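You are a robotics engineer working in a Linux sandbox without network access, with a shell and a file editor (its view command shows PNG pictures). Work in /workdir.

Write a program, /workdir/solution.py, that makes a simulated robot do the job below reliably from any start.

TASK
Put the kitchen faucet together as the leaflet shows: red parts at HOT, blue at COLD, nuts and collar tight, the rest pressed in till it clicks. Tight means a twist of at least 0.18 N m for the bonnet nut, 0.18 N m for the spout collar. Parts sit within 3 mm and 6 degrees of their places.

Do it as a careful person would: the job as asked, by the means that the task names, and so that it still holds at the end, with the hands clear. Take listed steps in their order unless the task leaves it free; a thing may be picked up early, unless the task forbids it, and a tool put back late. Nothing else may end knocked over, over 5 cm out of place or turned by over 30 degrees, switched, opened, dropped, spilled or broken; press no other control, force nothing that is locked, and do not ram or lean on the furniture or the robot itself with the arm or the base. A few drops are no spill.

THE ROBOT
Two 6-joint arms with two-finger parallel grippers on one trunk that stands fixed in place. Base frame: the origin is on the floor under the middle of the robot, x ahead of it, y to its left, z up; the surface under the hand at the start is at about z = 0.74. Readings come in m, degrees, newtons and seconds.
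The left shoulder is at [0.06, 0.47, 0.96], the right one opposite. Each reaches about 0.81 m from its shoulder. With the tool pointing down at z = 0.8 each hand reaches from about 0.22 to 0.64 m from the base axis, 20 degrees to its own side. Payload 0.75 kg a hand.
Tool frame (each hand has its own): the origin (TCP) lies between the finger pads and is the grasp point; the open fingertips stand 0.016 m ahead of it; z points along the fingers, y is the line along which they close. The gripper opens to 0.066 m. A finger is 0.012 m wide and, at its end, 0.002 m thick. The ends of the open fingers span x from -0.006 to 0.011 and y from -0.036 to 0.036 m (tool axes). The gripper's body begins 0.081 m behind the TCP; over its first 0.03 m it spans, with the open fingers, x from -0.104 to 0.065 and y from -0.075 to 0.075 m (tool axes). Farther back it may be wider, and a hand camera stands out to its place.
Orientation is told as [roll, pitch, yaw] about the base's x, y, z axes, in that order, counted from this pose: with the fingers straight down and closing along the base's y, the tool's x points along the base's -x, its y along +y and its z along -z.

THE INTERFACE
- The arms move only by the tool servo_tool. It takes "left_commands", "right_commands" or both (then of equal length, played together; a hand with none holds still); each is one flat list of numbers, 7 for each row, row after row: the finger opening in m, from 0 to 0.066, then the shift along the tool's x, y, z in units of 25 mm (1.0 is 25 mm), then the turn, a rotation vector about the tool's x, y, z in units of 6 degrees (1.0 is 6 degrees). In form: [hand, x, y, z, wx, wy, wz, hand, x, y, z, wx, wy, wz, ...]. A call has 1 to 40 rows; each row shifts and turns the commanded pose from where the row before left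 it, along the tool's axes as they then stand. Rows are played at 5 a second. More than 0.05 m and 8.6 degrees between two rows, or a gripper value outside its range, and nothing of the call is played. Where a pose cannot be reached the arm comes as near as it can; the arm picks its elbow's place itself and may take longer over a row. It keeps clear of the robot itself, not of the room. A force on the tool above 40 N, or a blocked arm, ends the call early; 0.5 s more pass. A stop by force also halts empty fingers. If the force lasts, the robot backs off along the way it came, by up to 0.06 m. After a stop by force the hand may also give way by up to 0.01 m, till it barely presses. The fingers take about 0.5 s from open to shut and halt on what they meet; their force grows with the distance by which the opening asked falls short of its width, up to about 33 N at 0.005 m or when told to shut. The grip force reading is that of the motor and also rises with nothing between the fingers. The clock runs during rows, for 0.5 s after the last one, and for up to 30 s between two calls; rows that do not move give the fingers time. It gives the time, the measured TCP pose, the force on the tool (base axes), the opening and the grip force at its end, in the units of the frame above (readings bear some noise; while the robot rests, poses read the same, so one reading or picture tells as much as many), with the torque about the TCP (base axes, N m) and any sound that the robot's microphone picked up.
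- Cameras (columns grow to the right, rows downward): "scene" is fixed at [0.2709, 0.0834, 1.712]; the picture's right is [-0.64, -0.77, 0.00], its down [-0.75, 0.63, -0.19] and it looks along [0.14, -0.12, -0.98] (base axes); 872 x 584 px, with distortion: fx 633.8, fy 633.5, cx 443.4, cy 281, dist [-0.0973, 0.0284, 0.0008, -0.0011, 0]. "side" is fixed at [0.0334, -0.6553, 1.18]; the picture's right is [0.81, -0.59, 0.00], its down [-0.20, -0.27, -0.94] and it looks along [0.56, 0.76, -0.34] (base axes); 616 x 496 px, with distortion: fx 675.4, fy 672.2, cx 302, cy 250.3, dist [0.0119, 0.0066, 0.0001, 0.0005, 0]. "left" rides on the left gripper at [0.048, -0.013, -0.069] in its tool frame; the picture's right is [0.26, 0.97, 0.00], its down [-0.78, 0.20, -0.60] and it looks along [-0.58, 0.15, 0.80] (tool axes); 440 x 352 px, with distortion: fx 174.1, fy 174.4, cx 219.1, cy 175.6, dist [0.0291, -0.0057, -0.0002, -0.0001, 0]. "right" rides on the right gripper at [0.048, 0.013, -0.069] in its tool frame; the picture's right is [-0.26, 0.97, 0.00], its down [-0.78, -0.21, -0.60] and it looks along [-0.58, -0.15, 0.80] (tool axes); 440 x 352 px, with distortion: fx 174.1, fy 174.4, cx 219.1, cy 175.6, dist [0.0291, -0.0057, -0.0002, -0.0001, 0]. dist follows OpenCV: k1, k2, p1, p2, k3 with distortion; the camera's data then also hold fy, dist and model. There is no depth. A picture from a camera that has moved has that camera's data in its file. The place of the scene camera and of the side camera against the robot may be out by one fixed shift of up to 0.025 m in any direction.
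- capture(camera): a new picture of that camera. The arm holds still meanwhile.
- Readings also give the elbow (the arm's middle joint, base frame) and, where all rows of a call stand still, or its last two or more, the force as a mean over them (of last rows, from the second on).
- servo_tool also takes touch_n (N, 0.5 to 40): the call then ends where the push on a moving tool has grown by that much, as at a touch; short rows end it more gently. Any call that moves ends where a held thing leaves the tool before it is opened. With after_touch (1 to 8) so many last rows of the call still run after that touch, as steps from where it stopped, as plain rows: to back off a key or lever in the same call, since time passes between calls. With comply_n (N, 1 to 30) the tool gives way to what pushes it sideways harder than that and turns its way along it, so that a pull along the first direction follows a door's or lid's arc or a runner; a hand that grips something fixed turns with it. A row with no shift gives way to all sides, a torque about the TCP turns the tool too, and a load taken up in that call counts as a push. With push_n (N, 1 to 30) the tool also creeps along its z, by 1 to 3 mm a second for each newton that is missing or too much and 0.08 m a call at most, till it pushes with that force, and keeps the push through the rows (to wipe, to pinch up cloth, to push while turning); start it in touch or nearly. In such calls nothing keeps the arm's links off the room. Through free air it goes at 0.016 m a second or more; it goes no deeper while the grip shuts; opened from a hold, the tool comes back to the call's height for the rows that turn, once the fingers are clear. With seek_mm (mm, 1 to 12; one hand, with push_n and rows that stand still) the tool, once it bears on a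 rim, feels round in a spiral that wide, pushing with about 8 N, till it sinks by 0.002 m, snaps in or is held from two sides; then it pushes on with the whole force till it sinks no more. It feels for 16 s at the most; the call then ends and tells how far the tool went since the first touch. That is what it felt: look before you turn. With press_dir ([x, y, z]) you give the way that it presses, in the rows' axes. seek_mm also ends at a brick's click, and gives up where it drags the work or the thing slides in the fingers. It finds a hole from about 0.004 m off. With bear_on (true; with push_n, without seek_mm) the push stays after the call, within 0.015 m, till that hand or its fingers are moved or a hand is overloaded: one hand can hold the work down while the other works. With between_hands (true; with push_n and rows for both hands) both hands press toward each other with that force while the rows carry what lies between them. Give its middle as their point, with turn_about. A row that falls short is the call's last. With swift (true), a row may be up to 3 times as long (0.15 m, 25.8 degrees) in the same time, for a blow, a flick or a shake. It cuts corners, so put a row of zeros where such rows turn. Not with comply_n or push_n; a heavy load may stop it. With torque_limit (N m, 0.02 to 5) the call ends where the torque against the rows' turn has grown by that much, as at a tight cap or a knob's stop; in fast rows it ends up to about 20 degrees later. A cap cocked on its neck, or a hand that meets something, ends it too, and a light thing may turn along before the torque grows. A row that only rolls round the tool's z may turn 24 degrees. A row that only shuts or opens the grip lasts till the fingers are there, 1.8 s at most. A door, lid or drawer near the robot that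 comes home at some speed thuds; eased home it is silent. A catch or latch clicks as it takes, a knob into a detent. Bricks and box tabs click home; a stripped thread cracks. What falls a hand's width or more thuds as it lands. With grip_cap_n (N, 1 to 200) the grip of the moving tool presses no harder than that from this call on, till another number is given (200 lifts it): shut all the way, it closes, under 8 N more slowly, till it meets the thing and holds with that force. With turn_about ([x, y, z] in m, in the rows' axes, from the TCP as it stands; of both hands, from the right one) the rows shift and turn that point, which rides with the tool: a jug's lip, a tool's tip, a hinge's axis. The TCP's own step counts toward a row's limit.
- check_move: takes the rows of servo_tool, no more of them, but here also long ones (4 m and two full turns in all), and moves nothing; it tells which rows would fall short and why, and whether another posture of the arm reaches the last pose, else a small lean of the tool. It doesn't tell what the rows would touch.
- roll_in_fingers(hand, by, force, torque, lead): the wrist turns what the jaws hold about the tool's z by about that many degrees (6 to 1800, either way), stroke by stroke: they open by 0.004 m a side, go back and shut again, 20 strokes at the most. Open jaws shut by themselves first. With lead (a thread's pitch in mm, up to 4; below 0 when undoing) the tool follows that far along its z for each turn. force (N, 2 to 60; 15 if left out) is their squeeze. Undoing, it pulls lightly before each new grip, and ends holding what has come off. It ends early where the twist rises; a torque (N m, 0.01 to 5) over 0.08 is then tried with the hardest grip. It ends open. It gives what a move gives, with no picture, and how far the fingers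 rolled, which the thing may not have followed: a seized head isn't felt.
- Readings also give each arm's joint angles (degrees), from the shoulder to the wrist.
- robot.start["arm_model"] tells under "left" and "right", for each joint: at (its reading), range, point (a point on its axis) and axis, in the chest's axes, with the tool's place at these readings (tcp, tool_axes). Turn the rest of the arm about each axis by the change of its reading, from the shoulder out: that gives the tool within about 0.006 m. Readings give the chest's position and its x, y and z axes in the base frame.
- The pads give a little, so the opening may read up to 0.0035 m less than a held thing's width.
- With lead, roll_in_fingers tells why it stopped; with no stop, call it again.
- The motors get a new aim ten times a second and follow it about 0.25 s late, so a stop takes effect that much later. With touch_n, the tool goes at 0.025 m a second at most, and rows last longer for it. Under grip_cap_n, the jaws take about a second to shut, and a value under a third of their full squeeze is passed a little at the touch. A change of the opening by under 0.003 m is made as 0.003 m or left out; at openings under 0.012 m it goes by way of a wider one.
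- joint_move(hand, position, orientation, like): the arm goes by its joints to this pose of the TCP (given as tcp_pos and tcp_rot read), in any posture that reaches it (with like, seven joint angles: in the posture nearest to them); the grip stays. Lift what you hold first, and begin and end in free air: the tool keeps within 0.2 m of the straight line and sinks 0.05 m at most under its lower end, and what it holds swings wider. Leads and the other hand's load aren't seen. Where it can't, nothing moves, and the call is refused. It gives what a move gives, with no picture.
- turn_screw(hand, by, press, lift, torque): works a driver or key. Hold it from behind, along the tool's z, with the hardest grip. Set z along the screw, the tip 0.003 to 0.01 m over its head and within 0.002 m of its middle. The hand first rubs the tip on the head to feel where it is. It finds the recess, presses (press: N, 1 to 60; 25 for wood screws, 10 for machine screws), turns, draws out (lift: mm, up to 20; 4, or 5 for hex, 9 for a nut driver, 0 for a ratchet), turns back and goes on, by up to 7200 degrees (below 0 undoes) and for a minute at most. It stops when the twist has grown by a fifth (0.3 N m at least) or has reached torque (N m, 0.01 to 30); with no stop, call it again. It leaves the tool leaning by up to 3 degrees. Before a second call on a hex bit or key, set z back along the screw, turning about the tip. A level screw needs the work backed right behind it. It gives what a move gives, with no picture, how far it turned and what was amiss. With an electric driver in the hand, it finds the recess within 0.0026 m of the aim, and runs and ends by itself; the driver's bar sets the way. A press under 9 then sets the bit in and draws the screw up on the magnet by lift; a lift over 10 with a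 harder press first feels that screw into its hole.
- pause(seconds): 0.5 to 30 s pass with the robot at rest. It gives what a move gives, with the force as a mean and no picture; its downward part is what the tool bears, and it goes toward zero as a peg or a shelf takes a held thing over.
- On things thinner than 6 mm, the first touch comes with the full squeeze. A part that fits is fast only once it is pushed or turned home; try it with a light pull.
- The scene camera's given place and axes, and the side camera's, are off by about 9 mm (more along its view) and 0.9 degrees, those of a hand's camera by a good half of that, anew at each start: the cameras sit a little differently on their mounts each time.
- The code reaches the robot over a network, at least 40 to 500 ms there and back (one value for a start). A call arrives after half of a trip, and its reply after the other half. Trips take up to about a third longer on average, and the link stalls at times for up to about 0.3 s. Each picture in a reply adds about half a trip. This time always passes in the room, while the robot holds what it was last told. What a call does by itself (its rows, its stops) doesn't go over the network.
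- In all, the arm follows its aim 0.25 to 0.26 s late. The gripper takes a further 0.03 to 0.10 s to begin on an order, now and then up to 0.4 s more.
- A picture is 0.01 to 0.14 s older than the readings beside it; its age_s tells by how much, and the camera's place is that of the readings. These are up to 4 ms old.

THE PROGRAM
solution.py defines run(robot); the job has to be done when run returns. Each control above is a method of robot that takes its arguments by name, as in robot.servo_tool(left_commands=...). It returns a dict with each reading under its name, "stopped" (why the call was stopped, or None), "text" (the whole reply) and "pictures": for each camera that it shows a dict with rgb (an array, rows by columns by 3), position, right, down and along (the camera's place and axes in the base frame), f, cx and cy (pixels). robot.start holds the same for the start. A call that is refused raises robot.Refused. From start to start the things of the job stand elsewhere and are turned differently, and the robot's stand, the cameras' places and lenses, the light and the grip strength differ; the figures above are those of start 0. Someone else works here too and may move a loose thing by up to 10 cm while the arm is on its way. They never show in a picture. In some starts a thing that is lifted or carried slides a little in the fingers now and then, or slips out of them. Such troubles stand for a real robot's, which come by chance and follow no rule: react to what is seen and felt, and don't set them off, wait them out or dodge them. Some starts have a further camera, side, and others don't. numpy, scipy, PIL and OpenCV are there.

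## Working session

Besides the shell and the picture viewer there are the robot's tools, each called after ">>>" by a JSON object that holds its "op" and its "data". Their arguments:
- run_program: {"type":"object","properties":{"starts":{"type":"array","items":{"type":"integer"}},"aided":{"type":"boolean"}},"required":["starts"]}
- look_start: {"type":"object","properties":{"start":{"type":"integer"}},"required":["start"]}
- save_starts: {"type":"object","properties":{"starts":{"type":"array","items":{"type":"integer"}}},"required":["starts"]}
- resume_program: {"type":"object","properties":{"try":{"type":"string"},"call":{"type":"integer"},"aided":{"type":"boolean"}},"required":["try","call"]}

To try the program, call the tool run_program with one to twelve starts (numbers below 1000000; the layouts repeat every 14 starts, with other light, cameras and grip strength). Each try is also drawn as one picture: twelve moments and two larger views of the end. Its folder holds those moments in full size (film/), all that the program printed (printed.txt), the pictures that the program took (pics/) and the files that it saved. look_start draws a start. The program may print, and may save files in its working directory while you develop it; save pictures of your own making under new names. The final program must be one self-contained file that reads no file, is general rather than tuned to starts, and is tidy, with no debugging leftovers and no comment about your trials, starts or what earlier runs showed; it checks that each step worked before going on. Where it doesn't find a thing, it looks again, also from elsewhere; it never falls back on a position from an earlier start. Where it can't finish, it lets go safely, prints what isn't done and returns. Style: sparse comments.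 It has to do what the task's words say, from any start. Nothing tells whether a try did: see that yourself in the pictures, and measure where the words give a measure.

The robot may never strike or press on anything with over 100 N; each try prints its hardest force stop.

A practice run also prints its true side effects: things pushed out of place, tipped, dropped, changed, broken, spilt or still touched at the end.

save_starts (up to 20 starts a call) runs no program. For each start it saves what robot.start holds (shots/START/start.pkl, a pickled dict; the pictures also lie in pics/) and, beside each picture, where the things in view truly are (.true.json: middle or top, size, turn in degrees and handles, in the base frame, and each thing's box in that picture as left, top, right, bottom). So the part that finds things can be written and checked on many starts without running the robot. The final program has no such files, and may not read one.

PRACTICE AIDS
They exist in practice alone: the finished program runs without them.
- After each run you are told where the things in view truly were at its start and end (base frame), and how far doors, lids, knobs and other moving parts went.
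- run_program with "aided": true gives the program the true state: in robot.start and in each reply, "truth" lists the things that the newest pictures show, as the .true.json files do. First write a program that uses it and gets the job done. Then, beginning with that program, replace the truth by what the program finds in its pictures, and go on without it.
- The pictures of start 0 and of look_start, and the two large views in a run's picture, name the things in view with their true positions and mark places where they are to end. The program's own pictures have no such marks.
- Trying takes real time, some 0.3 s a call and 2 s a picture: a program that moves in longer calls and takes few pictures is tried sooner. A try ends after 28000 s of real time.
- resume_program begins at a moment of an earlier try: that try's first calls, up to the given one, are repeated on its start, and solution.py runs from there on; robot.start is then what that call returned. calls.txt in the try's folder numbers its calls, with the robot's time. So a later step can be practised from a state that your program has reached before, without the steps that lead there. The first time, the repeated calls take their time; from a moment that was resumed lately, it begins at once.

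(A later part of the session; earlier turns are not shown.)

```bash
cd /workdir && cat src/b_vision.py
```

```text
# ---------------------------------------------------------------- edge fitting

ANY, RED, BLUE, BRASS, GREY, DARK, WHITE = range(7)
HUES = np.array([[0, 0, 0], [1, -.7, -.3], [-.8, 0, .8], [.45, .45, -.9], [-.8, 0, .8],
                 [-.33, -.33, -.33], [.33, .33, .33]])


class Picture:
    def __init__(self, data):
        self.rgb = cv2.GaussianBlur(data["rgb"].astype(np.float32), (0, 0), .6)
        self.f = np.array([data["f"], data.get("fy", data["f"])])
        self.centre = np.array([data["cx"], data["cy"]])
        self.dist = np.array(data.get("dist", np.zeros(5)))
        self.T = pose(data["position"], nearest_rotation([data[k] for k in ("right", "down", "along")]))
        self.free = np.ones(self.rgb.shape[:2], np.uint8)

    def pixels(self, X):
        n = np.clip(X[..., :2] / np.maximum(X[..., 2:], 1e-4), -1.9, 1.9)
        x, y, k = n[..., 0], n[..., 1], self.dist
        r = x * x + y * y
        g = 1 + r * (k[0] + r * k[1])
        return np.stack([x * g + 2 * k[2] * x * y + k[3] * (r + 2 * x * x),
                         y * g + 2 * k[3] * x * y + k[2] * (r + 2 * y * y)], -1) * self.f + self.centre

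    def shows(self, X, u):
        h, w = self.free.shape
        i, j = np.round(u[..., 1]).astype(int), np.round(u[..., 0]).astype(int)
        inside = (X[..., 2] > .008) & (i > 1) & (j > 1) & (i < h - 2) & (j < w - 2)
        return inside & (self.free[np.clip(i, 0, h - 1), np.clip(j, 0, w - 1)] > 0)

    def sample(self, u, image=None):
        u = u.astype(np.float32)
        return cv2.remap(self.rgb if image is None else image, u[..., 0], u[..., 1],
                         cv2.INTER_LINEAR, borderMode=cv2.BORDER_REPLICATE)

    def cover(self, X, margin=3):
        """Marks the hull of points in the camera's frame as hidden."""
        hull = cv2.convexHull(np.round(self.pixels(X)).astype(np.int32))
        cv2.fillConvexPoly(self.free, hull, 0)
        cv2.polylines(self.free, [hull], True, 0, 2 * margin)

    def project(self, T, edges):
        """Pixels, outward normals and visibility of edge points."""
        P, tangent, outward, _ = edges
        X = apply(T, P)
        u = self.pixels(X)
        t, o = (self.pixels(apply(T, P + 1e-4 * d)) - u for d in (tangent, outward))
        n = np.c_[t[:, 1], -t[:, 0]] / (norm(t, axis=1)[:, None] + 1e-12)
        return u, n * np.where((n * o).sum(1) < 0, -1, 1)[:, None], self.shows(X, u)

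    def probe(self, u, n, kind, reach):
        """Offset along each normal to the likeliest edge, and its weight."""
        s = np.arange(-reach - 1, reach + 1.01, .5)
        side = np.c_[-n[:, 1], n[:, 0]]
        line = sum(self.sample(u[:, None] + n[:, None] * s[:, None] + a * side[:, None]) for a in (-1, 0, 1)) / 3
        light = line.mean(2)
        step = (line[:, :-2] - line[:, 2:]) / (light.mean(1)[:, None, None] + 15)
        tint = line / (light[..., None] + 10)
        along = lambda g: np.maximum(np.einsum("nsc,nc->ns", g, HUES[kind]), 0)
        e = np.where(np.isin(kind, (RED, BLUE, DARK, WHITE))[:, None], along(step), norm(step, axis=2) / 1.7)
        if reach > 2.5:
            e = np.where(((kind > ANY) & (kind < DARK))[:, None], along(tint[:, :-2] - tint[:, 2:]), e)
        peak = (e[:, 1:-1] >= e[:, :-2]) & (e[:, 1:-1] > e[:, 2:])
        score = peak * np.sqrt(e[:, 1:-1]) * np.exp(-(s[2:-2] / reach) ** 2)
        i, j = np.arange(len(u)), score.argmax(1) + 1
        a, b, c = e[i, j - 1], e[i, j], e[i, j + 1]
        offset = s[j + 1] + .5 * np.clip(.5 * (a - c) / np.minimum(a - 2 * b + c, -1e-9), -.5, .5)
        return offset, (score.max(1) > 0) * b ** 2 / (b ** 2 + .05 ** 2)


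class Fit:
    """Fits a model's edges to views, given as pairs of a picture and its camera's pose.

    T is the model's pose and cov how far it may be off, in its own frame."""

    def __init__(self, views, model, T, cov, reaches=(4, 3, 2, 1.5, 1.5)):
        x, prior = np.zeros(6), inv(cov)
        self.T, self.info, self.quality, self.support = T, np.zeros((6, 6)), 0., 0.
        for reach in reaches:
            found = [self.match(pic, inv(camera) @ T, x, model, reach) for pic, camera in views]
            found = [f for f in found if f]
            if not found:
                return
            misses = lambda x: np.concatenate([f[0](x) for f in found])
            weight = np.concatenate([f[1] for f in found])
            r, sigma, step = misses(x), max(.3, reach / 4), np.zeros(6)
            J = np.stack([(misses(x + e * 1e-5) - r) / 1e-5 for e in np.eye(6)], 1)
            for power in (1, 1, 2, 2):
                w = weight / (1 + ((r + J @ step) / sigma) ** 2) ** power / (2 * sigma) ** 2
                H = J.T @ (J * w[:, None])
                step = -solve(H + prior, J.T @ (w * r) + prior @ x)
            x = x + step
        hits = weight * (abs(misses(x)) < .8)
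        self.T, self.info, self.quality, self.support = T @ twist(x), H, hits.mean(), hits.sum()
        self.cov, self.surprise = inv(H + prior), np.sqrt(x @ prior @ x)

    @staticmethod
    def match(pic, T, x, model, reach):
        edges = model(inv(T @ twist(x))[:3, 3])
        u, n, ok = pic.project(T @ twist(x), edges)
        if ok.sum() < 8:
            return None
        P, u, n = edges[0][ok], u[ok], n[ok]
        offset, weight = pic.probe(u, n, edges[3][ok], reach)
        target = u + n * offset[:, None]
        return lambda x: ((pic.pixels(apply(T @ twist(x), P)) - target) * n).sum(1), weight


def survey(pic, T, model, moves, blur=1.5):
    """Edge evidence for a model at T in the camera's frame after each of the moves."""
    edges = model(inv(T)[:3, 3])
    n, kind = pic.project(T, edges)[1], edges[3]
    image = cv2.GaussianBlur(pic.rgb, (0, 0), blur)
    light = image.mean(2, keepdims=True) + 10
    field = np.dstack([image / light, np.log(light)])
    gx, gy = (cv2.Sobel(field, cv2.CV_32F, *d) / 8 for d in ((1, 0), (0, 1)))
    tinted = (kind > ANY) & (kind < DARK)
    mix = np.c_[HUES[kind] * tinted[:, None], np.where(kind == DARK, -.5, .5) * ~tinted]
    scores = []
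    for chunk in np.array_split(T @ moves, len(moves) // 2000 + 1):
        X = edges[0] @ chunk[:, :3, :3].transpose(0, 2, 1) + chunk[:, None, :3, 3]
        u = pic.pixels(X)
        g = -((pic.sample(u, gx) * n[:, :1] + pic.sample(u, gy) * n[:, 1:]) * mix).sum(2)
        g = np.where(kind == ANY, abs(g) / 2, g) * pic.shows(X, u)
        scores.append(np.sqrt(np.clip(g, 0, .1)).sum(1))
    return np.concatenate(scores)


def search(view, model, T, cov, moves, tries=5, blur=1.5, reaches=(6, 4, 3, 2, 1.5, 1.5)):
    """The best fit among the most promising of the moves."""
    scores, fits = survey(view[0], inv(view[1]) @ T, model, moves, blur), []
    for _ in range(tries):
        best = moves[scores.argmax()]
        fits.append(Fit([view], model, T @ best, cov, reaches))
        scores[(abs(moves - best)[:, :3] / [.06, .06, .06, .003]).max((1, 2)) < 1] = -1
    return max(fits, key=lambda f: f.support * f.quality)


def lattice(*ranges):
    """All moves by x, y, z and yaw from four lists."""
    x, y, z, a = (g.ravel() for g in np.meshgrid(*ranges))
    moves = np.tile(np.eye(4), (len(x), 1, 1))
    moves[:, :3, 3] = np.c_[x, y, z]
    moves[:, :2, :2] = np.c_[np.cos(a), -np.sin(a), np.sin(a), np.cos(a)].reshape(-1, 2, 2)
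    return moves


def span(half, step):
    n = int(round(half / step))
    return np.arange(-n, n + 1) * step


# A model maps the eye's place to its visible edges: points, tangents, outward directions, kinds.

def segment(a, b, outward, kind, step=2 * MM):
    a, b = np.array(a, float), np.array(b, float)
    n = max(1, int(norm(b - a) / step + .437))
    P = a + (b - a) * (np.arange(n)[:, None] + .5) / n
    return P, np.tile((b - a) / norm(b - a), (n, 1)), np.tile(outward, (n, 1)), np.full(n, kind)


def ring(centre, r, kind, n=32):
    a = np.arange(n) * 2 * np.pi / n
    out = np.c_[np.cos(a), np.sin(a), 0 * a]
    return centre + r * out, np.cross(UP, out), out, np.full(n, kind)


def flanks(centre, r, z0, z1, eye, kind):
    d = eye[:2] - centre[:2]
    if norm(d) < 1.1 * r:
        return []
    outs = [heading(np.arctan2(d[1], d[0]) + s * np.arccos(r / norm(d))) for s in (1, -1)]
    return [segment(centre + r * o + z0 * UP, centre + r * o + z1 * UP, o, kind) for o in outs]


def joined(pieces):
    return [np.concatenate(x) for x in zip(*pieces)]


def placed(T, edges):
    return apply(T, edges[0]), edges[1] @ T[:3, :3].T, edges[2] @ T[:3, :3].T, edges[3]


def behind_cylinder(P, eye, centre, r, z0, z1):
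    d, q = eye - P + 1e-9, P - centre
    a, b, c = (d[:, :2] ** 2).sum(1), (q * d)[:, :2].sum(1), (q[:, :2] ** 2).sum(1) - r * r
    root = np.sqrt(np.maximum(b * b - a * c, 0))
    ends = np.sort((np.array([z0, z1]) - q[:, 2:]) / d[:, 2:])
    return np.minimum(np.minimum((root - b) / a, ends[:, 1]), 1) > np.maximum(np.maximum(-(root + b) / a, ends[:, 0]), 0)


def behind_box(P, eye, low, high):
    a, b = ((np.array(c) - P) / (eye - P + 1e-9) for c in (low, high))
    return np.minimum(np.maximum(a, b).min(1), 1) > np.maximum(np.minimum(a, b).max(1), 0)
```

```bash
cd /workdir && cat src/c_models.py src/e_room.py
```

```text
# ---------------------------------------------------------------- shapes

TABLE, SLAB, DECK, PORT_TOP = .74, .7908, .8098, .835
HOT, MIDDLE, COLD = (np.array([0, y, 0.]) for y in (.1016, 0, -.1016))
PORTS = [(HOT, 13.95 * MM, 10.13 * MM), (MIDDLE, 15.45 * MM, 12.2 * MM), (COLD, 13.95 * MM, 10.13 * MM)]


def rectangle(x0, x1, y0, y1, z):
    corners = np.array([(x0, y0, z), (x1, y0, z), (x1, y1, z), (x0, y1, z)])
    for a, b in zip(corners, np.roll(corners, 1, 0)):
        yield a, b, (a + b) / 2 - corners.mean(0)


def faucet_body(eye):
    pieces = []
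    for a, b, out in rectangle(-.0643, .0643, -.159, .159, SLAB):
        drop = .02 * UP * ((eye - a) @ out > 0)
        pieces.append(segment(a - drop, b - drop, out / 20 - drop, GREY, 5 * MM))
    for s, kind in ((1, RED), (-1, BLUE)):
        pieces += [segment(*side, kind, 2.5 * MM) for side in rectangle(-.05875, -.03673, s * .0766, s * .1266, SLAB)]
    for centre, outer, bore in PORTS:
        top = centre + PORT_TOP * UP
        rim = ring(top, outer, BRASS)
        rim[3][rim[2] @ (eye - top) > outer] = ANY
        pieces += [rim, ring(top, bore, ANY)] + flanks(centre, outer, DECK + .003, PORT_TOP - .002, eye, BRASS)
    edges = joined(pieces)
    hidden = behind_box(edges[0], eye, (-.031, -.135, SLAB), (.031, .135, DECK + MM))
    for centre, outer, _ in PORTS:
        hidden |= behind_cylinder(edges[0], eye, centre, outer - .4 * MM, SLAB, PORT_TOP - .4 * MM)
    return [e[~hidden] for e in edges]


def finger_section(width, side, back):
    """Corners of a finger's cross-section, so many mm behind its tip."""
    front, rear = 8.33 + .2 * back, -1.5 - .359 * back
    inner, outer = (side * (width / 2 / MM + y) for y in (.101 * back, 1.71 + .448 * back))
    return np.c_[[front, front, rear, rear], [inner, outer, outer, inner], np.full(4, 15.8 - back)] * MM


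def fingers(width):
    def model(eye):
        pieces = []
        for side in (1, -1):
            tip, near, far = (finger_section(width, side, back) for back in (0, 22, 45))
            faces = side * np.cross(near - tip, np.roll(tip, -1, 0) - tip)
            faces /= norm(faces, axis=1)[:, None]
            seen = ((eye - tip) * faces).sum(1) > 0
            for i in range(4):
                if seen[i] != seen[i - 1]:
                    pieces.append(segment(tip[i], (near if i in (1, 2) else far)[i], faces[i] + faces[i - 1], DARK, 1.5 * MM))
                if seen[i]:
                    pieces.append(segment(tip[i], tip[(i + 1) % 4], UP, DARK))
        return joined(pieces)
    return model


def gripper_hulls(width):
    for side in (1, -1):
        yield np.r_[finger_section(width, side, 0), finger_section(width, side, 72)]
        yield np.array([(x, side * (width / 2 + y), z) for x in (-.03, .021)
                        for y, z in ((.008, -.036), (.026, -.036), (.036, -.05), (.036, -.075), (.01, -.075))])
    yield np.array(list(itertools.product((-.1, .0), (-.075, .075), (-.069, -.072))))


def grid(low, high, step):
    return np.array(list(itertools.product(*(np.linspace(a, b, int((b - a) / step) + 2) for a, b in zip(low, high)))))


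GRIPPER_BODY = np.concatenate([grid(*box) for box in (
    ((-30, -76, -105), (26, 76, -80), 14), ((-116, -26, -137), (-60, 26, -96), 14), ((-60, -16, -135), (-30, 16, -105), 17),
    ((26, -27, -92), (66, 27, -62), 14), ((-35, -35, -230), (35, 35, -105), 24))]) * MM


def gripper_points(width):
    blades = [finger_section(width, side, back) for side in (1, -1) for back in (0, 4, 9, 15, 22, 30, 40, 50)]
    knuckle = grid((-.03, width / 2 + .008, -.075), (.021, width / 2 + .032, -.042), .018)
    return np.concatenate([GRIPPER_BODY, knuckle, knuckle * [1, -1, 1], *blades, *((b + np.roll(b, 1, 0)) / 2 for b in blades)])


def outside(excess):
    """Signed distance from a box, given how far a point exceeds it along each axis."""
    return norm(np.maximum(excess, 0), axis=-1) + np.minimum(excess.max(-1), 0)


def box_distance(P, low, high):
    return outside(np.maximum(np.array(low) - P, P - high))


def cylinder_distance(P, r, z0, z1):
    return outside(np.c_[norm(P[:, :2], axis=1) - r, np.maximum(z0 - P[:, 2], P[:, 2] - z1)])


NEAR, ROUND, FAR = 1, 0, -1


class Part:
    """A round part, in mm from its foot: solids (radius, from, to), rims (radius, height, kind, side)
    and walls (radius, from, to, kind)."""

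    period = 0.

    def __init__(self, name, solids, rims, walls=()):
        self.name, self.solids = name, np.array(solids) * MM
        self.rims = [(r * MM, z * MM, kind, side) for r, z, kind, side in rims]
        self.walls = [(r * MM, z0 * MM, z1 * MM, kind) for r, z0, z1, kind in walls]
        self.radius, _, self.height = self.solids.max(0)
        self.points = np.concatenate(self.hulls())

    def pieces(self, eye):
        for r, z, kind, side in self.rims:
            rim = ring(z * UP, r, kind, 16 + 2 * int(r / MM))
            yield [e[side * (rim[2] @ eye - r) >= 0] for e in rim]
        for r, z0, z1, kind in self.walls:
            yield from flanks(np.zeros(3), r, z0, z1, eye, kind)

    def hides(self, P, eye):
        return np.any([behind_cylinder(P, eye, np.zeros(3), r - .5 * MM, z0, z1 - 1.5 * MM) for r, z0, z1 in self.solids], 0)

    def hulls(self):
        return [np.r_[ring(z0 * UP, r, 0, 12)[0], ring(z1 * UP, r, 0, 12)[0]] for r, z0, z1 in self.solids]

    def distance(self, P):
        return np.min([cylinder_distance(P, *solid) for solid in self.solids], 0)

    def __call__(self, eye):
        edges = joined(self.pieces(eye))
        seen = ~self.hides(edges[0], eye)
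        return [e[seen] for e in edges]


class Handle(Part):
    period = np.pi / 2
    balls = [23.7 * MM * heading(a) + 22 * MM * UP for a in np.arange(4) * np.pi / 2]

    def pieces(self, eye):
        yield from super().pieces(eye)
        for ball in self.balls:
            out = ball * [1, 1, 0] / norm(ball[:2])
            across = np.cross(out, eye - ball) / norm(np.cross(out, eye - ball))
            for side in (across, -across):
                yield segment(ball - .012 * out + .0028 * side, ball - .005 * out + .0028 * side, side, GREY, 1.5 * MM)
            along = np.cross(eye - ball, across) / norm(eye - ball)
            a = np.radians(np.arange(-120, 121, 24))[:, None]
            rim = np.cos(a) * along + np.sin(a) * across
            yield ball + .0048 * rim, np.cos(a) * across - np.sin(a) * along, rim, np.full(len(a), GREY)

    def hulls(self):
        cube = np.array(list(itertools.product((-.005, .005), repeat=3)))
        return super().hulls() + [np.r_[ball + cube, ball * [0, 0, 1] + cube] for ball in self.balls]

    def distance(self, P):
        return np.minimum(super().distance(P), cylinder_distance(P, .029, .017, .027))


class Spout(Part):
    """The gooseneck, with its outlet toward -x."""

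    period, tube, bend, shoulder, outlet = 2 * np.pi, 8.9 * MM, .055, .153, np.array([-.11, 0, 0])

    def __init__(self, name, lowest):
        a = np.linspace(0, np.pi, 50)[:, None]
        rise = np.arange(lowest, self.shoulder, .003)[:, None]
        self.line = np.r_[rise * UP, self.bend * (np.cos(a) - 1) * [1, 0, 0] + (self.shoulder + self.bend * np.sin(a)) * UP,
                          self.outlet + np.arange(.15, .14, -.003)[:, None] * UP]
        super().__init__(name, [(8.9, 0, 217)], [])

    def pieces(self, eye):
        along = np.gradient(self.line, axis=0)
        along /= norm(along, axis=1)[:, None]
        toward = eye - self.line
        toward -= along * (toward * along).sum(1)[:, None]
        far = norm(toward, axis=1)[:, None]
        k = np.minimum(self.tube / far, .9)
        for side in (1, -1):
            out = (side * np.cross(along, toward) * np.sqrt(1 - k * k) + k * toward) / far
            yield self.line + self.tube * out, along, out, np.full(len(out), ANY)
        yield from flanks(self.outlet, .0108, .122, .138, eye, ANY)

    def hides(self, P, eye):
        return np.zeros(len(P), bool)

    def hulls(self):
        line = np.r_[np.zeros((1, 3)), self.line[::5], [self.outlet + .13 * UP]]
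        ball = np.r_[np.eye(3), -np.eye(3)] * .011
        return [np.r_[a + ball, b + ball] for a, b in zip(line, line[1:])]

    def distance(self, P):
        x, z = P[:, 0] + self.bend, P[:, 2] - self.shoulder
        legs = np.minimum(np.hypot(x - self.bend, np.maximum(-P[:, 2], 0)), np.hypot(x + self.bend, np.maximum(.128 - P[:, 2], 0)))
        return np.hypot(np.where(z > 0, np.hypot(x, z) - self.bend, legs), P[:, 1]) - .011


class Board:
    """A wooden block that parts come in."""

    period = 2 * np.pi

    def __init__(self, name, low, high):
        self.name, self.low, self.high = name, np.array(low) * MM, np.array(high) * MM

    def distance(self, P):
        return box_distance(P, self.low, self.high)

    def __call__(self, eye):
        return joined(segment(*side, ANY, 5 * MM) for side in rectangle(*np.c_[self.low, self.high][:2].ravel(), self.high[2]))


def cartridge(name, colour):
    return Part(name, [(10, 0, 25), (12.45, 25, 28), (8.2, 28, 40), (3.9, 40, 56)],
                [(3.25, 56, ANY, ROUND), (8, 38.4, colour, FAR), (8.2, 28, colour, NEAR), (3.9, 40, ANY, NEAR),
                 (12.45, 28, ANY, ROUND), (12.45, 25, ANY, NEAR)],
                [(3.9, 41, 55, ANY), (8.2, 29, 38, colour), (10, 15, 24, ANY)])


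def button(name, colour):
    return Part(name, [(3.5, 0, 5), (9.3, 5, 15)], [(9, 14, colour, FAR), (9, 5, colour, NEAR)], [(9.1, 6, 13, colour)])


RED_CARTRIDGE, BLUE_CARTRIDGE = cartridge("red cartridge", RED), cartridge("blue cartridge", BLUE)
RED_BUTTON, BLUE_BUTTON = button("red button", RED), button("blue button", BLUE)
NUT = Part("bonnet nut", [(17, 16, 18.2), (18.9, 0, 16)],
           [(17, 18.2, ANY, ROUND), (8.55, 16.8, ANY, ROUND), (18.9, 1.2, BRASS, NEAR)], [(18.9, 2, 15, BRASS)])
COLLAR = Part("spout collar", [(18.5, 23, 25.1), (20.4, 0, 23)], [(18.45, 25.1, GREY, ROUND), (9.72, 23.95, ANY, ROUND)])
HANDLE = Handle("cross handle", [(14.5, 0, 6), (11, 6, 32.1)], [(11, 32.1, GREY, ROUND), (4.5, 31.3, ANY, ROUND)])
BUSHING = Part("spout bushing", [(12, 0, 20), (13.6, 20, 29)],
               [(13.5, 29, WHITE, FAR), (13.3, 29, ANY, NEAR), (9.1, 29, DARK, ROUND), (13.6, 20, ANY, NEAR)], [(13.6, 21, 28, ANY)])
SPOUT = Spout("spout", .05)
SPOUT_BOARD, CARTRIDGE_BOARD = Board("spout board", (-95, -36, 0), (95, 36, 44)), Board("cartridge board", (-102, -40, 0), (102, 40, 18))


# ---------------------------------------------------------------- the work area

class Thing:
    def __init__(self, shape, T, fitted=False):
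        self.shape, self.T, self.fitted = shape, T, fitted

    @property
    def p(self):
        return self.T[:3, 3]


class Room:
    """What stands where, in the faucet's frame."""

    def __init__(self):
        self.things = []

    def faucet(self, eye):
        """The edges of the faucet as far as it's built."""
        fitted = [(t.shape, t.T, apply(inv(t.T), eye)) for t in self.things if t.fitted and t.shape is not SPOUT]
        edges = joined([faucet_body(eye)] + [placed(T, shape(near)) for shape, T, near in fitted])
        seen = np.ones(len(edges[0]), bool)
        for shape, T, near in fitted:
            seen &= ~shape.hides(apply(inv(T), edges[0]), near)
        return [e[seen] for e in edges]

    def gap(self, P, skip=()):
        """The least distance from points to the furniture and the things."""
        leaflet = np.c_[.11 + .4 * (P[:, 2] - TABLE) - P[:, 0], abs(P[:, 1] - .07) - .26, P[:, 2] - 1.02]
        gaps = [P[:, 2].min() - TABLE, outside(leaflet).min(), box_distance(P, (-.0643, -.159, 0), (.0643, .159, SLAB)).min(),
                box_distance(P, (-.031, -.135, 0), (.031, .135, DECK)).min()]
        gaps += [cylinder_distance(P - centre, outer, 0, PORT_TOP).min() for centre, outer, _ in PORTS]
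        for thing in self.things:
            near = P[norm(P - thing.p, axis=1) < (.3 if thing.shape.period > np.pi else .11)]
            if thing not in skip and len(near):
                gaps.append(thing.shape.distance(apply(inv(thing.T), near)).min())
        return min(gaps)

    def travel(self, arm, goal, opening=None, margin=.025):
        """Takes a hand to a pose by a way that keeps clear of everything."""
        body = gripper_points(max(arm.width, opening or 0))
        if arm.thing:
            body = np.r_[body, apply(arm.held, arm.thing.shape.points)]
        gap = lambda T: self.gap(apply(T, body), [arm.thing])
        ends, best = [(T[:3, 3], gap(T)) for T in (arm.tool, goal)], (-np.inf, None)
        if arm.inverse(goal) is None:
            raise Trouble(f"the {arm.side} hand can't reach {goal[:3, 3].round(3)}")
        for stops in self.detours(arm, goal):
            if any(arm.inverse(stop) is None for stop in stops):
                continue
            path, slack = [arm.q], np.inf
            for stop in stops + [goal]:
                path += arm.route(stop, start=path[-1])
            for a, b in zip(path, path[1:]):
                for T in (arm.forward((a + b) / 2)[0], arm.forward(b)[0]):
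                    slack = min(slack, gap(T) - min(margin, *(g + .15 * norm(T[:3, 3] - p) for p, g in ends)))
                if slack < best[0]:
                    break
            best = max(best, (slack, path[1:]), key=lambda b: b[0])
            if slack > -.002:
                break
        if best[0] < -.015:
            raise Trouble(f"no free way for the {arm.side} hand to {goal[:3, 3].round(3)}")
        return arm.follow(best[1], opening=opening)

    @staticmethod
    def detours(arm, goal):
        """Lists of stops on the way to a pose, the shorter ones first."""
        def over(T, z, back):
            stop = pose(-back * heading(arm.azimuth(T[:3, 3])) + max(0, z - T[2, 3]) * UP) @ T
            return [stop] if norm(stop - T) > .005 else []

        here, ways = arm.tool, [[]]
        for z, back in itertools.product(np.arange(.86, 1.15, .04), (0, .05, .1)):
            hub = hand_pose([-.21, arm.sign * .12, z], -arm.sign * 10 * DEG)
            ways += [over(here, z, back) + via + over(goal, z, back) for via in ([], [hub])]
        length = lambda way: norm(np.diff([T[:3, 3] for T in [here, *way, goal]], axis=0), axis=1).sum() + .02 * len(way)
        return sorted(ways, key=length)
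```

```bash
cd /workdir && cat src/d_arm.py
```

```text
# ---------------------------------------------------------------- one arm

class Trouble(Exception):
    pass


JOINTS = [0, 1, 3, 4, 5, 6]
OPEN = .066
PLATFORM = .15, .82  # front and top of the robot's own stand
SAG = np.array([.14, 1.03, .65, -.08, -.03, .09]) * DEG
FRICTION = np.array([.2, .68, .34, .15, .08, .28]) * DEG
STIFFNESS = np.array([43, 262, 222, 75, 38, 10.4])
CALIBRATION_PRIOR = 1 / np.r_[.04, .04, .003, [2.5 * DEG] * 6, [6 * MM] * 3, [.5 * DEG] * 3] ** 2
VIEW_NOISE = spread(.35, .12)


class Arm:
    """Moves one arm in the faucet's frame, calibrated by what its camera sees."""

    def __init__(self, robot, side):
        self.robot, self.side, self.sign = robot, side, 1 if side == "left" else -1
        start, model = robot.start, robot.start["arm_model"][side]
        chest = pose(start["chest position"], nearest_rotation(start["chest axes"]))
        self.zero = np.radians(model["at"])[JOINTS]
        self.limits = np.radians(model["range"])[JOINTS] + np.array([4, -4]) * DEG
        self.points = apply(chest, np.array(model["point"])[JOINTS])
        axes = np.array(model["axis"])[JOINTS] @ chest[:3, :3].T
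        self.axes = axes / norm(axes, axis=1)[:, None]
        self.rest = chest @ pose(model["tcp"], nearest_rotation(model["tool_axes"]))
        self.base, self.errors, self.sightings = pose([-.5, 0, 0]), np.zeros(15), []
        self.cov, self.fix = np.diag(1 / CALIBRATION_PRIOR), np.eye(4)
        self.read(start)
        self.mount = inv(self.chain(self.q)[0]) @ Picture(start["pictures"][side]).T
        self.finger_fit = self.thing = self.held = None
        self.opening, self.sag, self.drift, self.rub = OPEN, SAG.copy(), np.zeros(6), np.zeros(6)
        self.aim, self.load = self.q - SAG, np.zeros(6)

    # Kinematics

    def chain(self, q):
        """Tool pose and Jacobian in the base frame, as the motors reckon them."""
        T, points, axes = np.eye(4), [], []
        for point, axis, turn in zip(self.points, self.axes, q - self.zero):
            points.append(apply(T, point))
            axes.append(T[:3, :3] @ axis)
            R = expm(axis * turn)
            T = T @ pose(point - R @ point, R)
        T, axes = T @ self.rest, np.array(axes)
        return T, np.r_[np.cross(axes, T[:3, 3] - np.array(points)).T, axes.T]

    def forward(self, q):
        """True tool pose and Jacobian in the faucet's frame."""
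        T, J = self.chain(q + self.errors[3:9])
        B = self.fix @ pose(self.errors[:3]) @ self.base
        return B @ T, np.kron(np.eye(2), B[:3, :3]) @ J

    @property
    def tool(self):
        return self.forward(self.q)[0]

    @property
    def eye(self):
        return self.mount @ twist(self.errors[9:])

    def azimuth(self, p):
        d = p - apply(pose(self.errors[:3]) @ self.base, self.points[1])
        return np.arctan2(d[1], d[0])

    def allows(self, q):
        inside = ((q > self.limits[:, 0]) & (q < self.limits[:, 1])).all()
        easy = q[2] > 24 * DEG and q[4] > 12 * DEG and abs(q[3]) < 80 * DEG
        return inside and easy and outside(apply(self.chain(q)[0], GRIPPER_BODY)[:, ::2] - PLATFORM).min() > .042

    def inverse(self, goal, seed=None):
        """Joint angles for a tool pose, or None if it's out of easy reach."""
        q = seed
        if seed is None:
            q = np.array([0, 25, 75, 0, 70, 0]) * DEG
            q[0] = self.azimuth(self.forward(q)[0][:3, 3]) - self.azimuth(goal[:3, 3])
            turn = self.forward(q)[0][:3, :3].T @ goal[:3, 1]
            q[5] = np.arctan2(turn[0], turn[1])
        for _ in range(25):
            T, J = self.forward(q)
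            e = np.r_[goal[:3, 3] - T[:3, 3], logm(goal[:3, :3] @ T[:3, :3].T)]
            if abs(e).max() < 2e-5:
                q = wrap(q)
                return q if self.allows(q) else None
            step = solve(J.T @ J + 1e-6 * np.eye(6), J.T @ e)
            q = q + step / max(1, abs(step).max() / .4)
        return None

    # Motion

    def read(self, reply):
        get = lambda name: np.array(reply[f"{self.side}_{name}"], float)
        q = np.radians(get("joint angles"))[JOINTS]
        T, J = self.chain(q)
        R = Rotation.from_euler("xyz", get("tcp_rot"), degrees=True).as_matrix() @ DOWNWARD
        e, w = np.r_[get("tcp_pos") - T[:3, 3], logm(R @ T[:3, :3].T)], np.repeat([100., 1.], 3)
        self.q = q + solve(J.T * w @ J + np.eye(6), J.T * w @ e)
        self.width, self.squeeze = float(get("width")), float(get("gripper_force"))
        self.force = self.base[:3, :3] @ get("mean force" if f"{self.side}_mean force" in reply else "force")
        self.torque = self.base[:3, :3] @ get("wrist_torque")
        self.reply = reply

    def play(self, aims, opening=None, rest=1, **options):
        """Sends joint aims as rows of the tool's steps. Tells whether all of them ran."""
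        self.opening = self.opening if opening is None else float(np.clip(opening, 0, OPEN))
        rows, before = [], self.chain(self.aim)[0]
        for aim in [*aims, *[aims[-1] if len(aims) else self.aim] * rest]:
            after = self.chain(aim)[0]
            step = untwist(inv(before) @ after)
            n = int(max(norm(step[:3]) / .049, norm(step[3:]) / (8.4 * DEG))) + 1
            for i in range(n):
                shift = expm(-step[3:] * i / n) @ step[:3] / n
                rows.append(([self.opening, *(shift / .025), *(step[3:] / n / (6 * DEG))], aim))
            before = after
        for i in range(0, len(rows), 40):
            numbers = [round(float(x), 6) for row, _ in rows[i:i + 40] for x in row]
            reply = self.robot.servo_tool(**{self.side + "_commands": numbers}, **options)
            self.read(reply)
            self.aim = rows[i:i + 40][-1][1]
            if reply["stopped"] or any("out of reach" in key for key in reply):
                self.forget()
                return False
        return True

    def forget(self):
        """Takes the command to lie where the arm would rest by itself."""
        self.drift, self.rub, self.load = np.zeros((3, 6))
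        self.aim = self.q - self.sag

    def jump(self, q):
        """Goes to joint angles through free air, which also pins down the command."""
        self.sag, self.drift, self.rub = SAG.copy(), np.zeros(6), np.zeros(6)
        self.aim = q - SAG
        T = self.chain(self.aim)[0]
        angles = Rotation.from_matrix(T[:3, :3] @ DOWNWARD).as_euler("xyz", degrees=True)
        self.read(self.robot.joint_move(hand=self.side, position=T[:3, 3].tolist(), orientation=angles.tolist(),
                                        like=np.insert(np.degrees(self.aim), 2, 0).tolist()))

    def follow(self, path, load=None, tip=(0, 0, 0), **options):
        """Runs through joint angles, leading each joint by its sag and friction.

        In contact, the load is the force and moment that a point of the tool is to end up exerting."""
        aims, last, before = [], self.q, self.load
        self.load = np.zeros(6) if load is None else np.r_[load, 0, 0, 0][:6]
        path = list(path) + [path[-1]] * (int(norm((self.load - before)[:3]) / 4) + 1 - len(path))
        for i, q in enumerate(path):
            self.rub = np.clip(self.rub + (q - last) / (.04 * DEG), -1, 1)
            lead = np.zeros(6)
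            if load is None:
                self.drift = self.drift * np.exp(-abs(q - last) / (3 * DEG))
            else:
                T, J = self.forward(q)
                wrench = before + (self.load - before) * (i + 1) / len(path)
                lead = (adjoint(pose(-T[:3, :3] @ tip)) @ J).T @ wrench / STIFFNESS
                self.rub = np.where(abs(q - last) < .5 * DEG, np.clip(self.rub + lead / (.1 * DEG), -1, 1), self.rub)
            aims.append(q - self.sag - self.drift * (load is None) + FRICTION * self.rub + lead)
            last = q
        done = self.play(aims, **options)
        if done and load is None:
            self.drift = self.q - self.aim + FRICTION * self.rub - self.sag
            self.sag, self.drift = self.sag + .2 * self.drift, .8 * self.drift
        return done

    def route(self, goal, pace=.035, start=None):
        """Joint angles along a straight line to a tool pose, eased at both ends."""
        start = self.q if start is None else start
        end, here = self.inverse(goal), self.forward(start)[0]
        if end is None:
            raise Trouble(f"the {self.side} hand can't reach {goal[:3, 3].round(3)}")
        n = int(1.5 * max(norm(goal[:3, 3] - here[:3, 3]) / pace, abs(end - start).max() / (8 * DEG))) + 1
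        path = []
        for s in np.arange(1, n + 1) / n:
            s = s * s * (3 - 2 * s)
            guess = start + s * (end - start)
            q = self.inverse(pose(here[:3, 3] + s * (goal[:3, 3] - here[:3, 3]), self.forward(guess)[0][:3, :3]), guess)
            path.append(guess if q is None else q)
        return path

    def move(self, goal, pace=.035, **options):
        return self.follow(self.route(goal, pace), **options)

    def miss(self, goal, tip=(0, 0, 0)):
        """How far a point of the tool, and the tool's turn, fall short of a pose."""
        T = self.tool
        return np.r_[apply(goal, tip) - apply(T, tip), logm(goal[:3, :3] @ T[:3, :3].T)]

    def settle(self, goal, tip=(0, 0, 0), within=.7 * MM, tries=6):
        """Creeps up on a pose, mostly with the big joints, which take finer steps."""
        weight = 1 / np.array([.2 * MM, .2 * MM, .6 * MM, .5 * DEG, .5 * DEG, DEG]) ** 2
        for _ in range(tries):
            e = self.miss(goal, tip)
            if norm(e[:2]) < within and abs(e[2]) < 2 * within and norm(e[3:]) < DEG:
                return True
            T, J = self.forward(self.q)
            J = adjoint(pose(-T[:3, :3] @ tip)) @ J
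            cost = 1 / (np.array([1, 1, 1, .5, .5, .7]) * DEG) ** 2
            for _ in range(2):
                step = solve(J.T * weight @ J + np.diag(cost), J.T * weight @ e)
                idle = abs(step) < np.array([.04, .07, .05, .3, .3, .4]) * DEG
                cost[idle] = 1e12
            self.follow([self.q + step * ~idle], rest=1)
        return False

    def grip(self, opening, **options):
        self.play([], opening, rest=3, **options)

    # Sight

    def look(self):
        pic = Picture(self.robot.capture(camera=self.side)["pictures"][self.side])
        pic.T = self.tool @ self.eye
        for hull in gripper_hulls(self.width):
            pic.cover(apply(inv(self.eye), hull))
        return pic

    def find_fingers(self):
        """Places the camera against the open fingers."""
        pic = self.look()
        pic.free[:] = 1
        moves = lattice(span(.014, .002), span(.014, .002), span(.018, .002), [0])
        fit = search((pic, self.mount), fingers(self.width), np.eye(4), spread(4, .5), moves, 4)
        if fit.quality < .7:
            return False
        eye = inv(fit.T) @ self.mount
        self.finger_fit = eye, inv(inv(adjoint(eye).T @ fit.info @ adjoint(eye) + np.eye(6)) + spread(.2, .15))
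        self.calibrate()
        return True

    def camera_jacobian(self, q):
        T, J = self.forward(q)
        back = adjoint(inv(self.eye)) @ np.kron(np.eye(2), T[:3, :3].T)
        return T @ self.eye, np.c_[back[:, :3], back @ J, np.eye(6)]

    def calibrate(self):
        """Solves for the base's shift, the joints' offsets and the camera's mounting."""
        self.fix = np.eye(4)
        for _ in range(3):
            terms = []
            for q, seen, weight in self.sightings:
                camera, J = self.camera_jacobian(q)
                terms.append((untwist(inv(seen) @ camera), J, weight))
            if self.finger_fit:
                terms.append((untwist(inv(self.finger_fit[0]) @ self.eye), np.eye(15)[9:], self.finger_fit[1]))
            step = np.zeros(15)
            for robust in (0, .1, .1, .1):
                A, b = np.diag(CALIBRATION_PRIOR), CALIBRATION_PRIOR * self.errors
                for e, J, W in terms:
                    left = e + J @ step
                    JW = J.T @ W / (1 + robust * left @ W @ left)
                    A, b = A + JW @ J, b + JW @ e
                step = -solve(A, b)
            self.errors, self.cov = self.errors + step, inv(A)
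            if abs(step).max() < 5e-4:
                break

    def register(self, pic, model=faucet_body):
        """Refines the calibration, and the picture's pose, by the faucet in it."""
        J = adjoint(pic.T) @ self.camera_jacobian(self.q)[1]
        cov = J @ self.cov @ J.T + 4 * adjoint(pic.T) @ VIEW_NOISE @ adjoint(pic.T).T
        near = adjoint(pose(-SLAB * UP))[:3]
        doubt = np.sqrt(np.diag(near @ cov @ near.T).max())
        if doubt > 3 * MM:
            wide = span(min(3 * doubt, .12), .004)
            moves = lattice(wide, wide, [0], span(12 * DEG, 2 * DEG))
            fit = search((pic, pic.T), model, np.eye(4), 2 * cov, moves, reaches=(9, 6, 4, 3, 2, 1.5, 1.5))
        else:
            fit = Fit([(pic, pic.T)], model, np.eye(4), 2 * cov)
        if fit.quality < .5 or fit.support < 40:
            return False
        seen = inv(fit.T) @ pic.T
        weight = inv(inv(adjoint(seen).T @ fit.info @ adjoint(seen) + np.eye(6)) + VIEW_NOISE)
        self.sightings.append((self.q, seen, weight))
        self.calibrate()
        camera = self.tool @ self.eye
        pic.T = camera @ twist(VIEW_NOISE @ weight @ untwist(inv(camera) @ seen))
        self.fix = pic.T @ inv(camera)
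        return True
```

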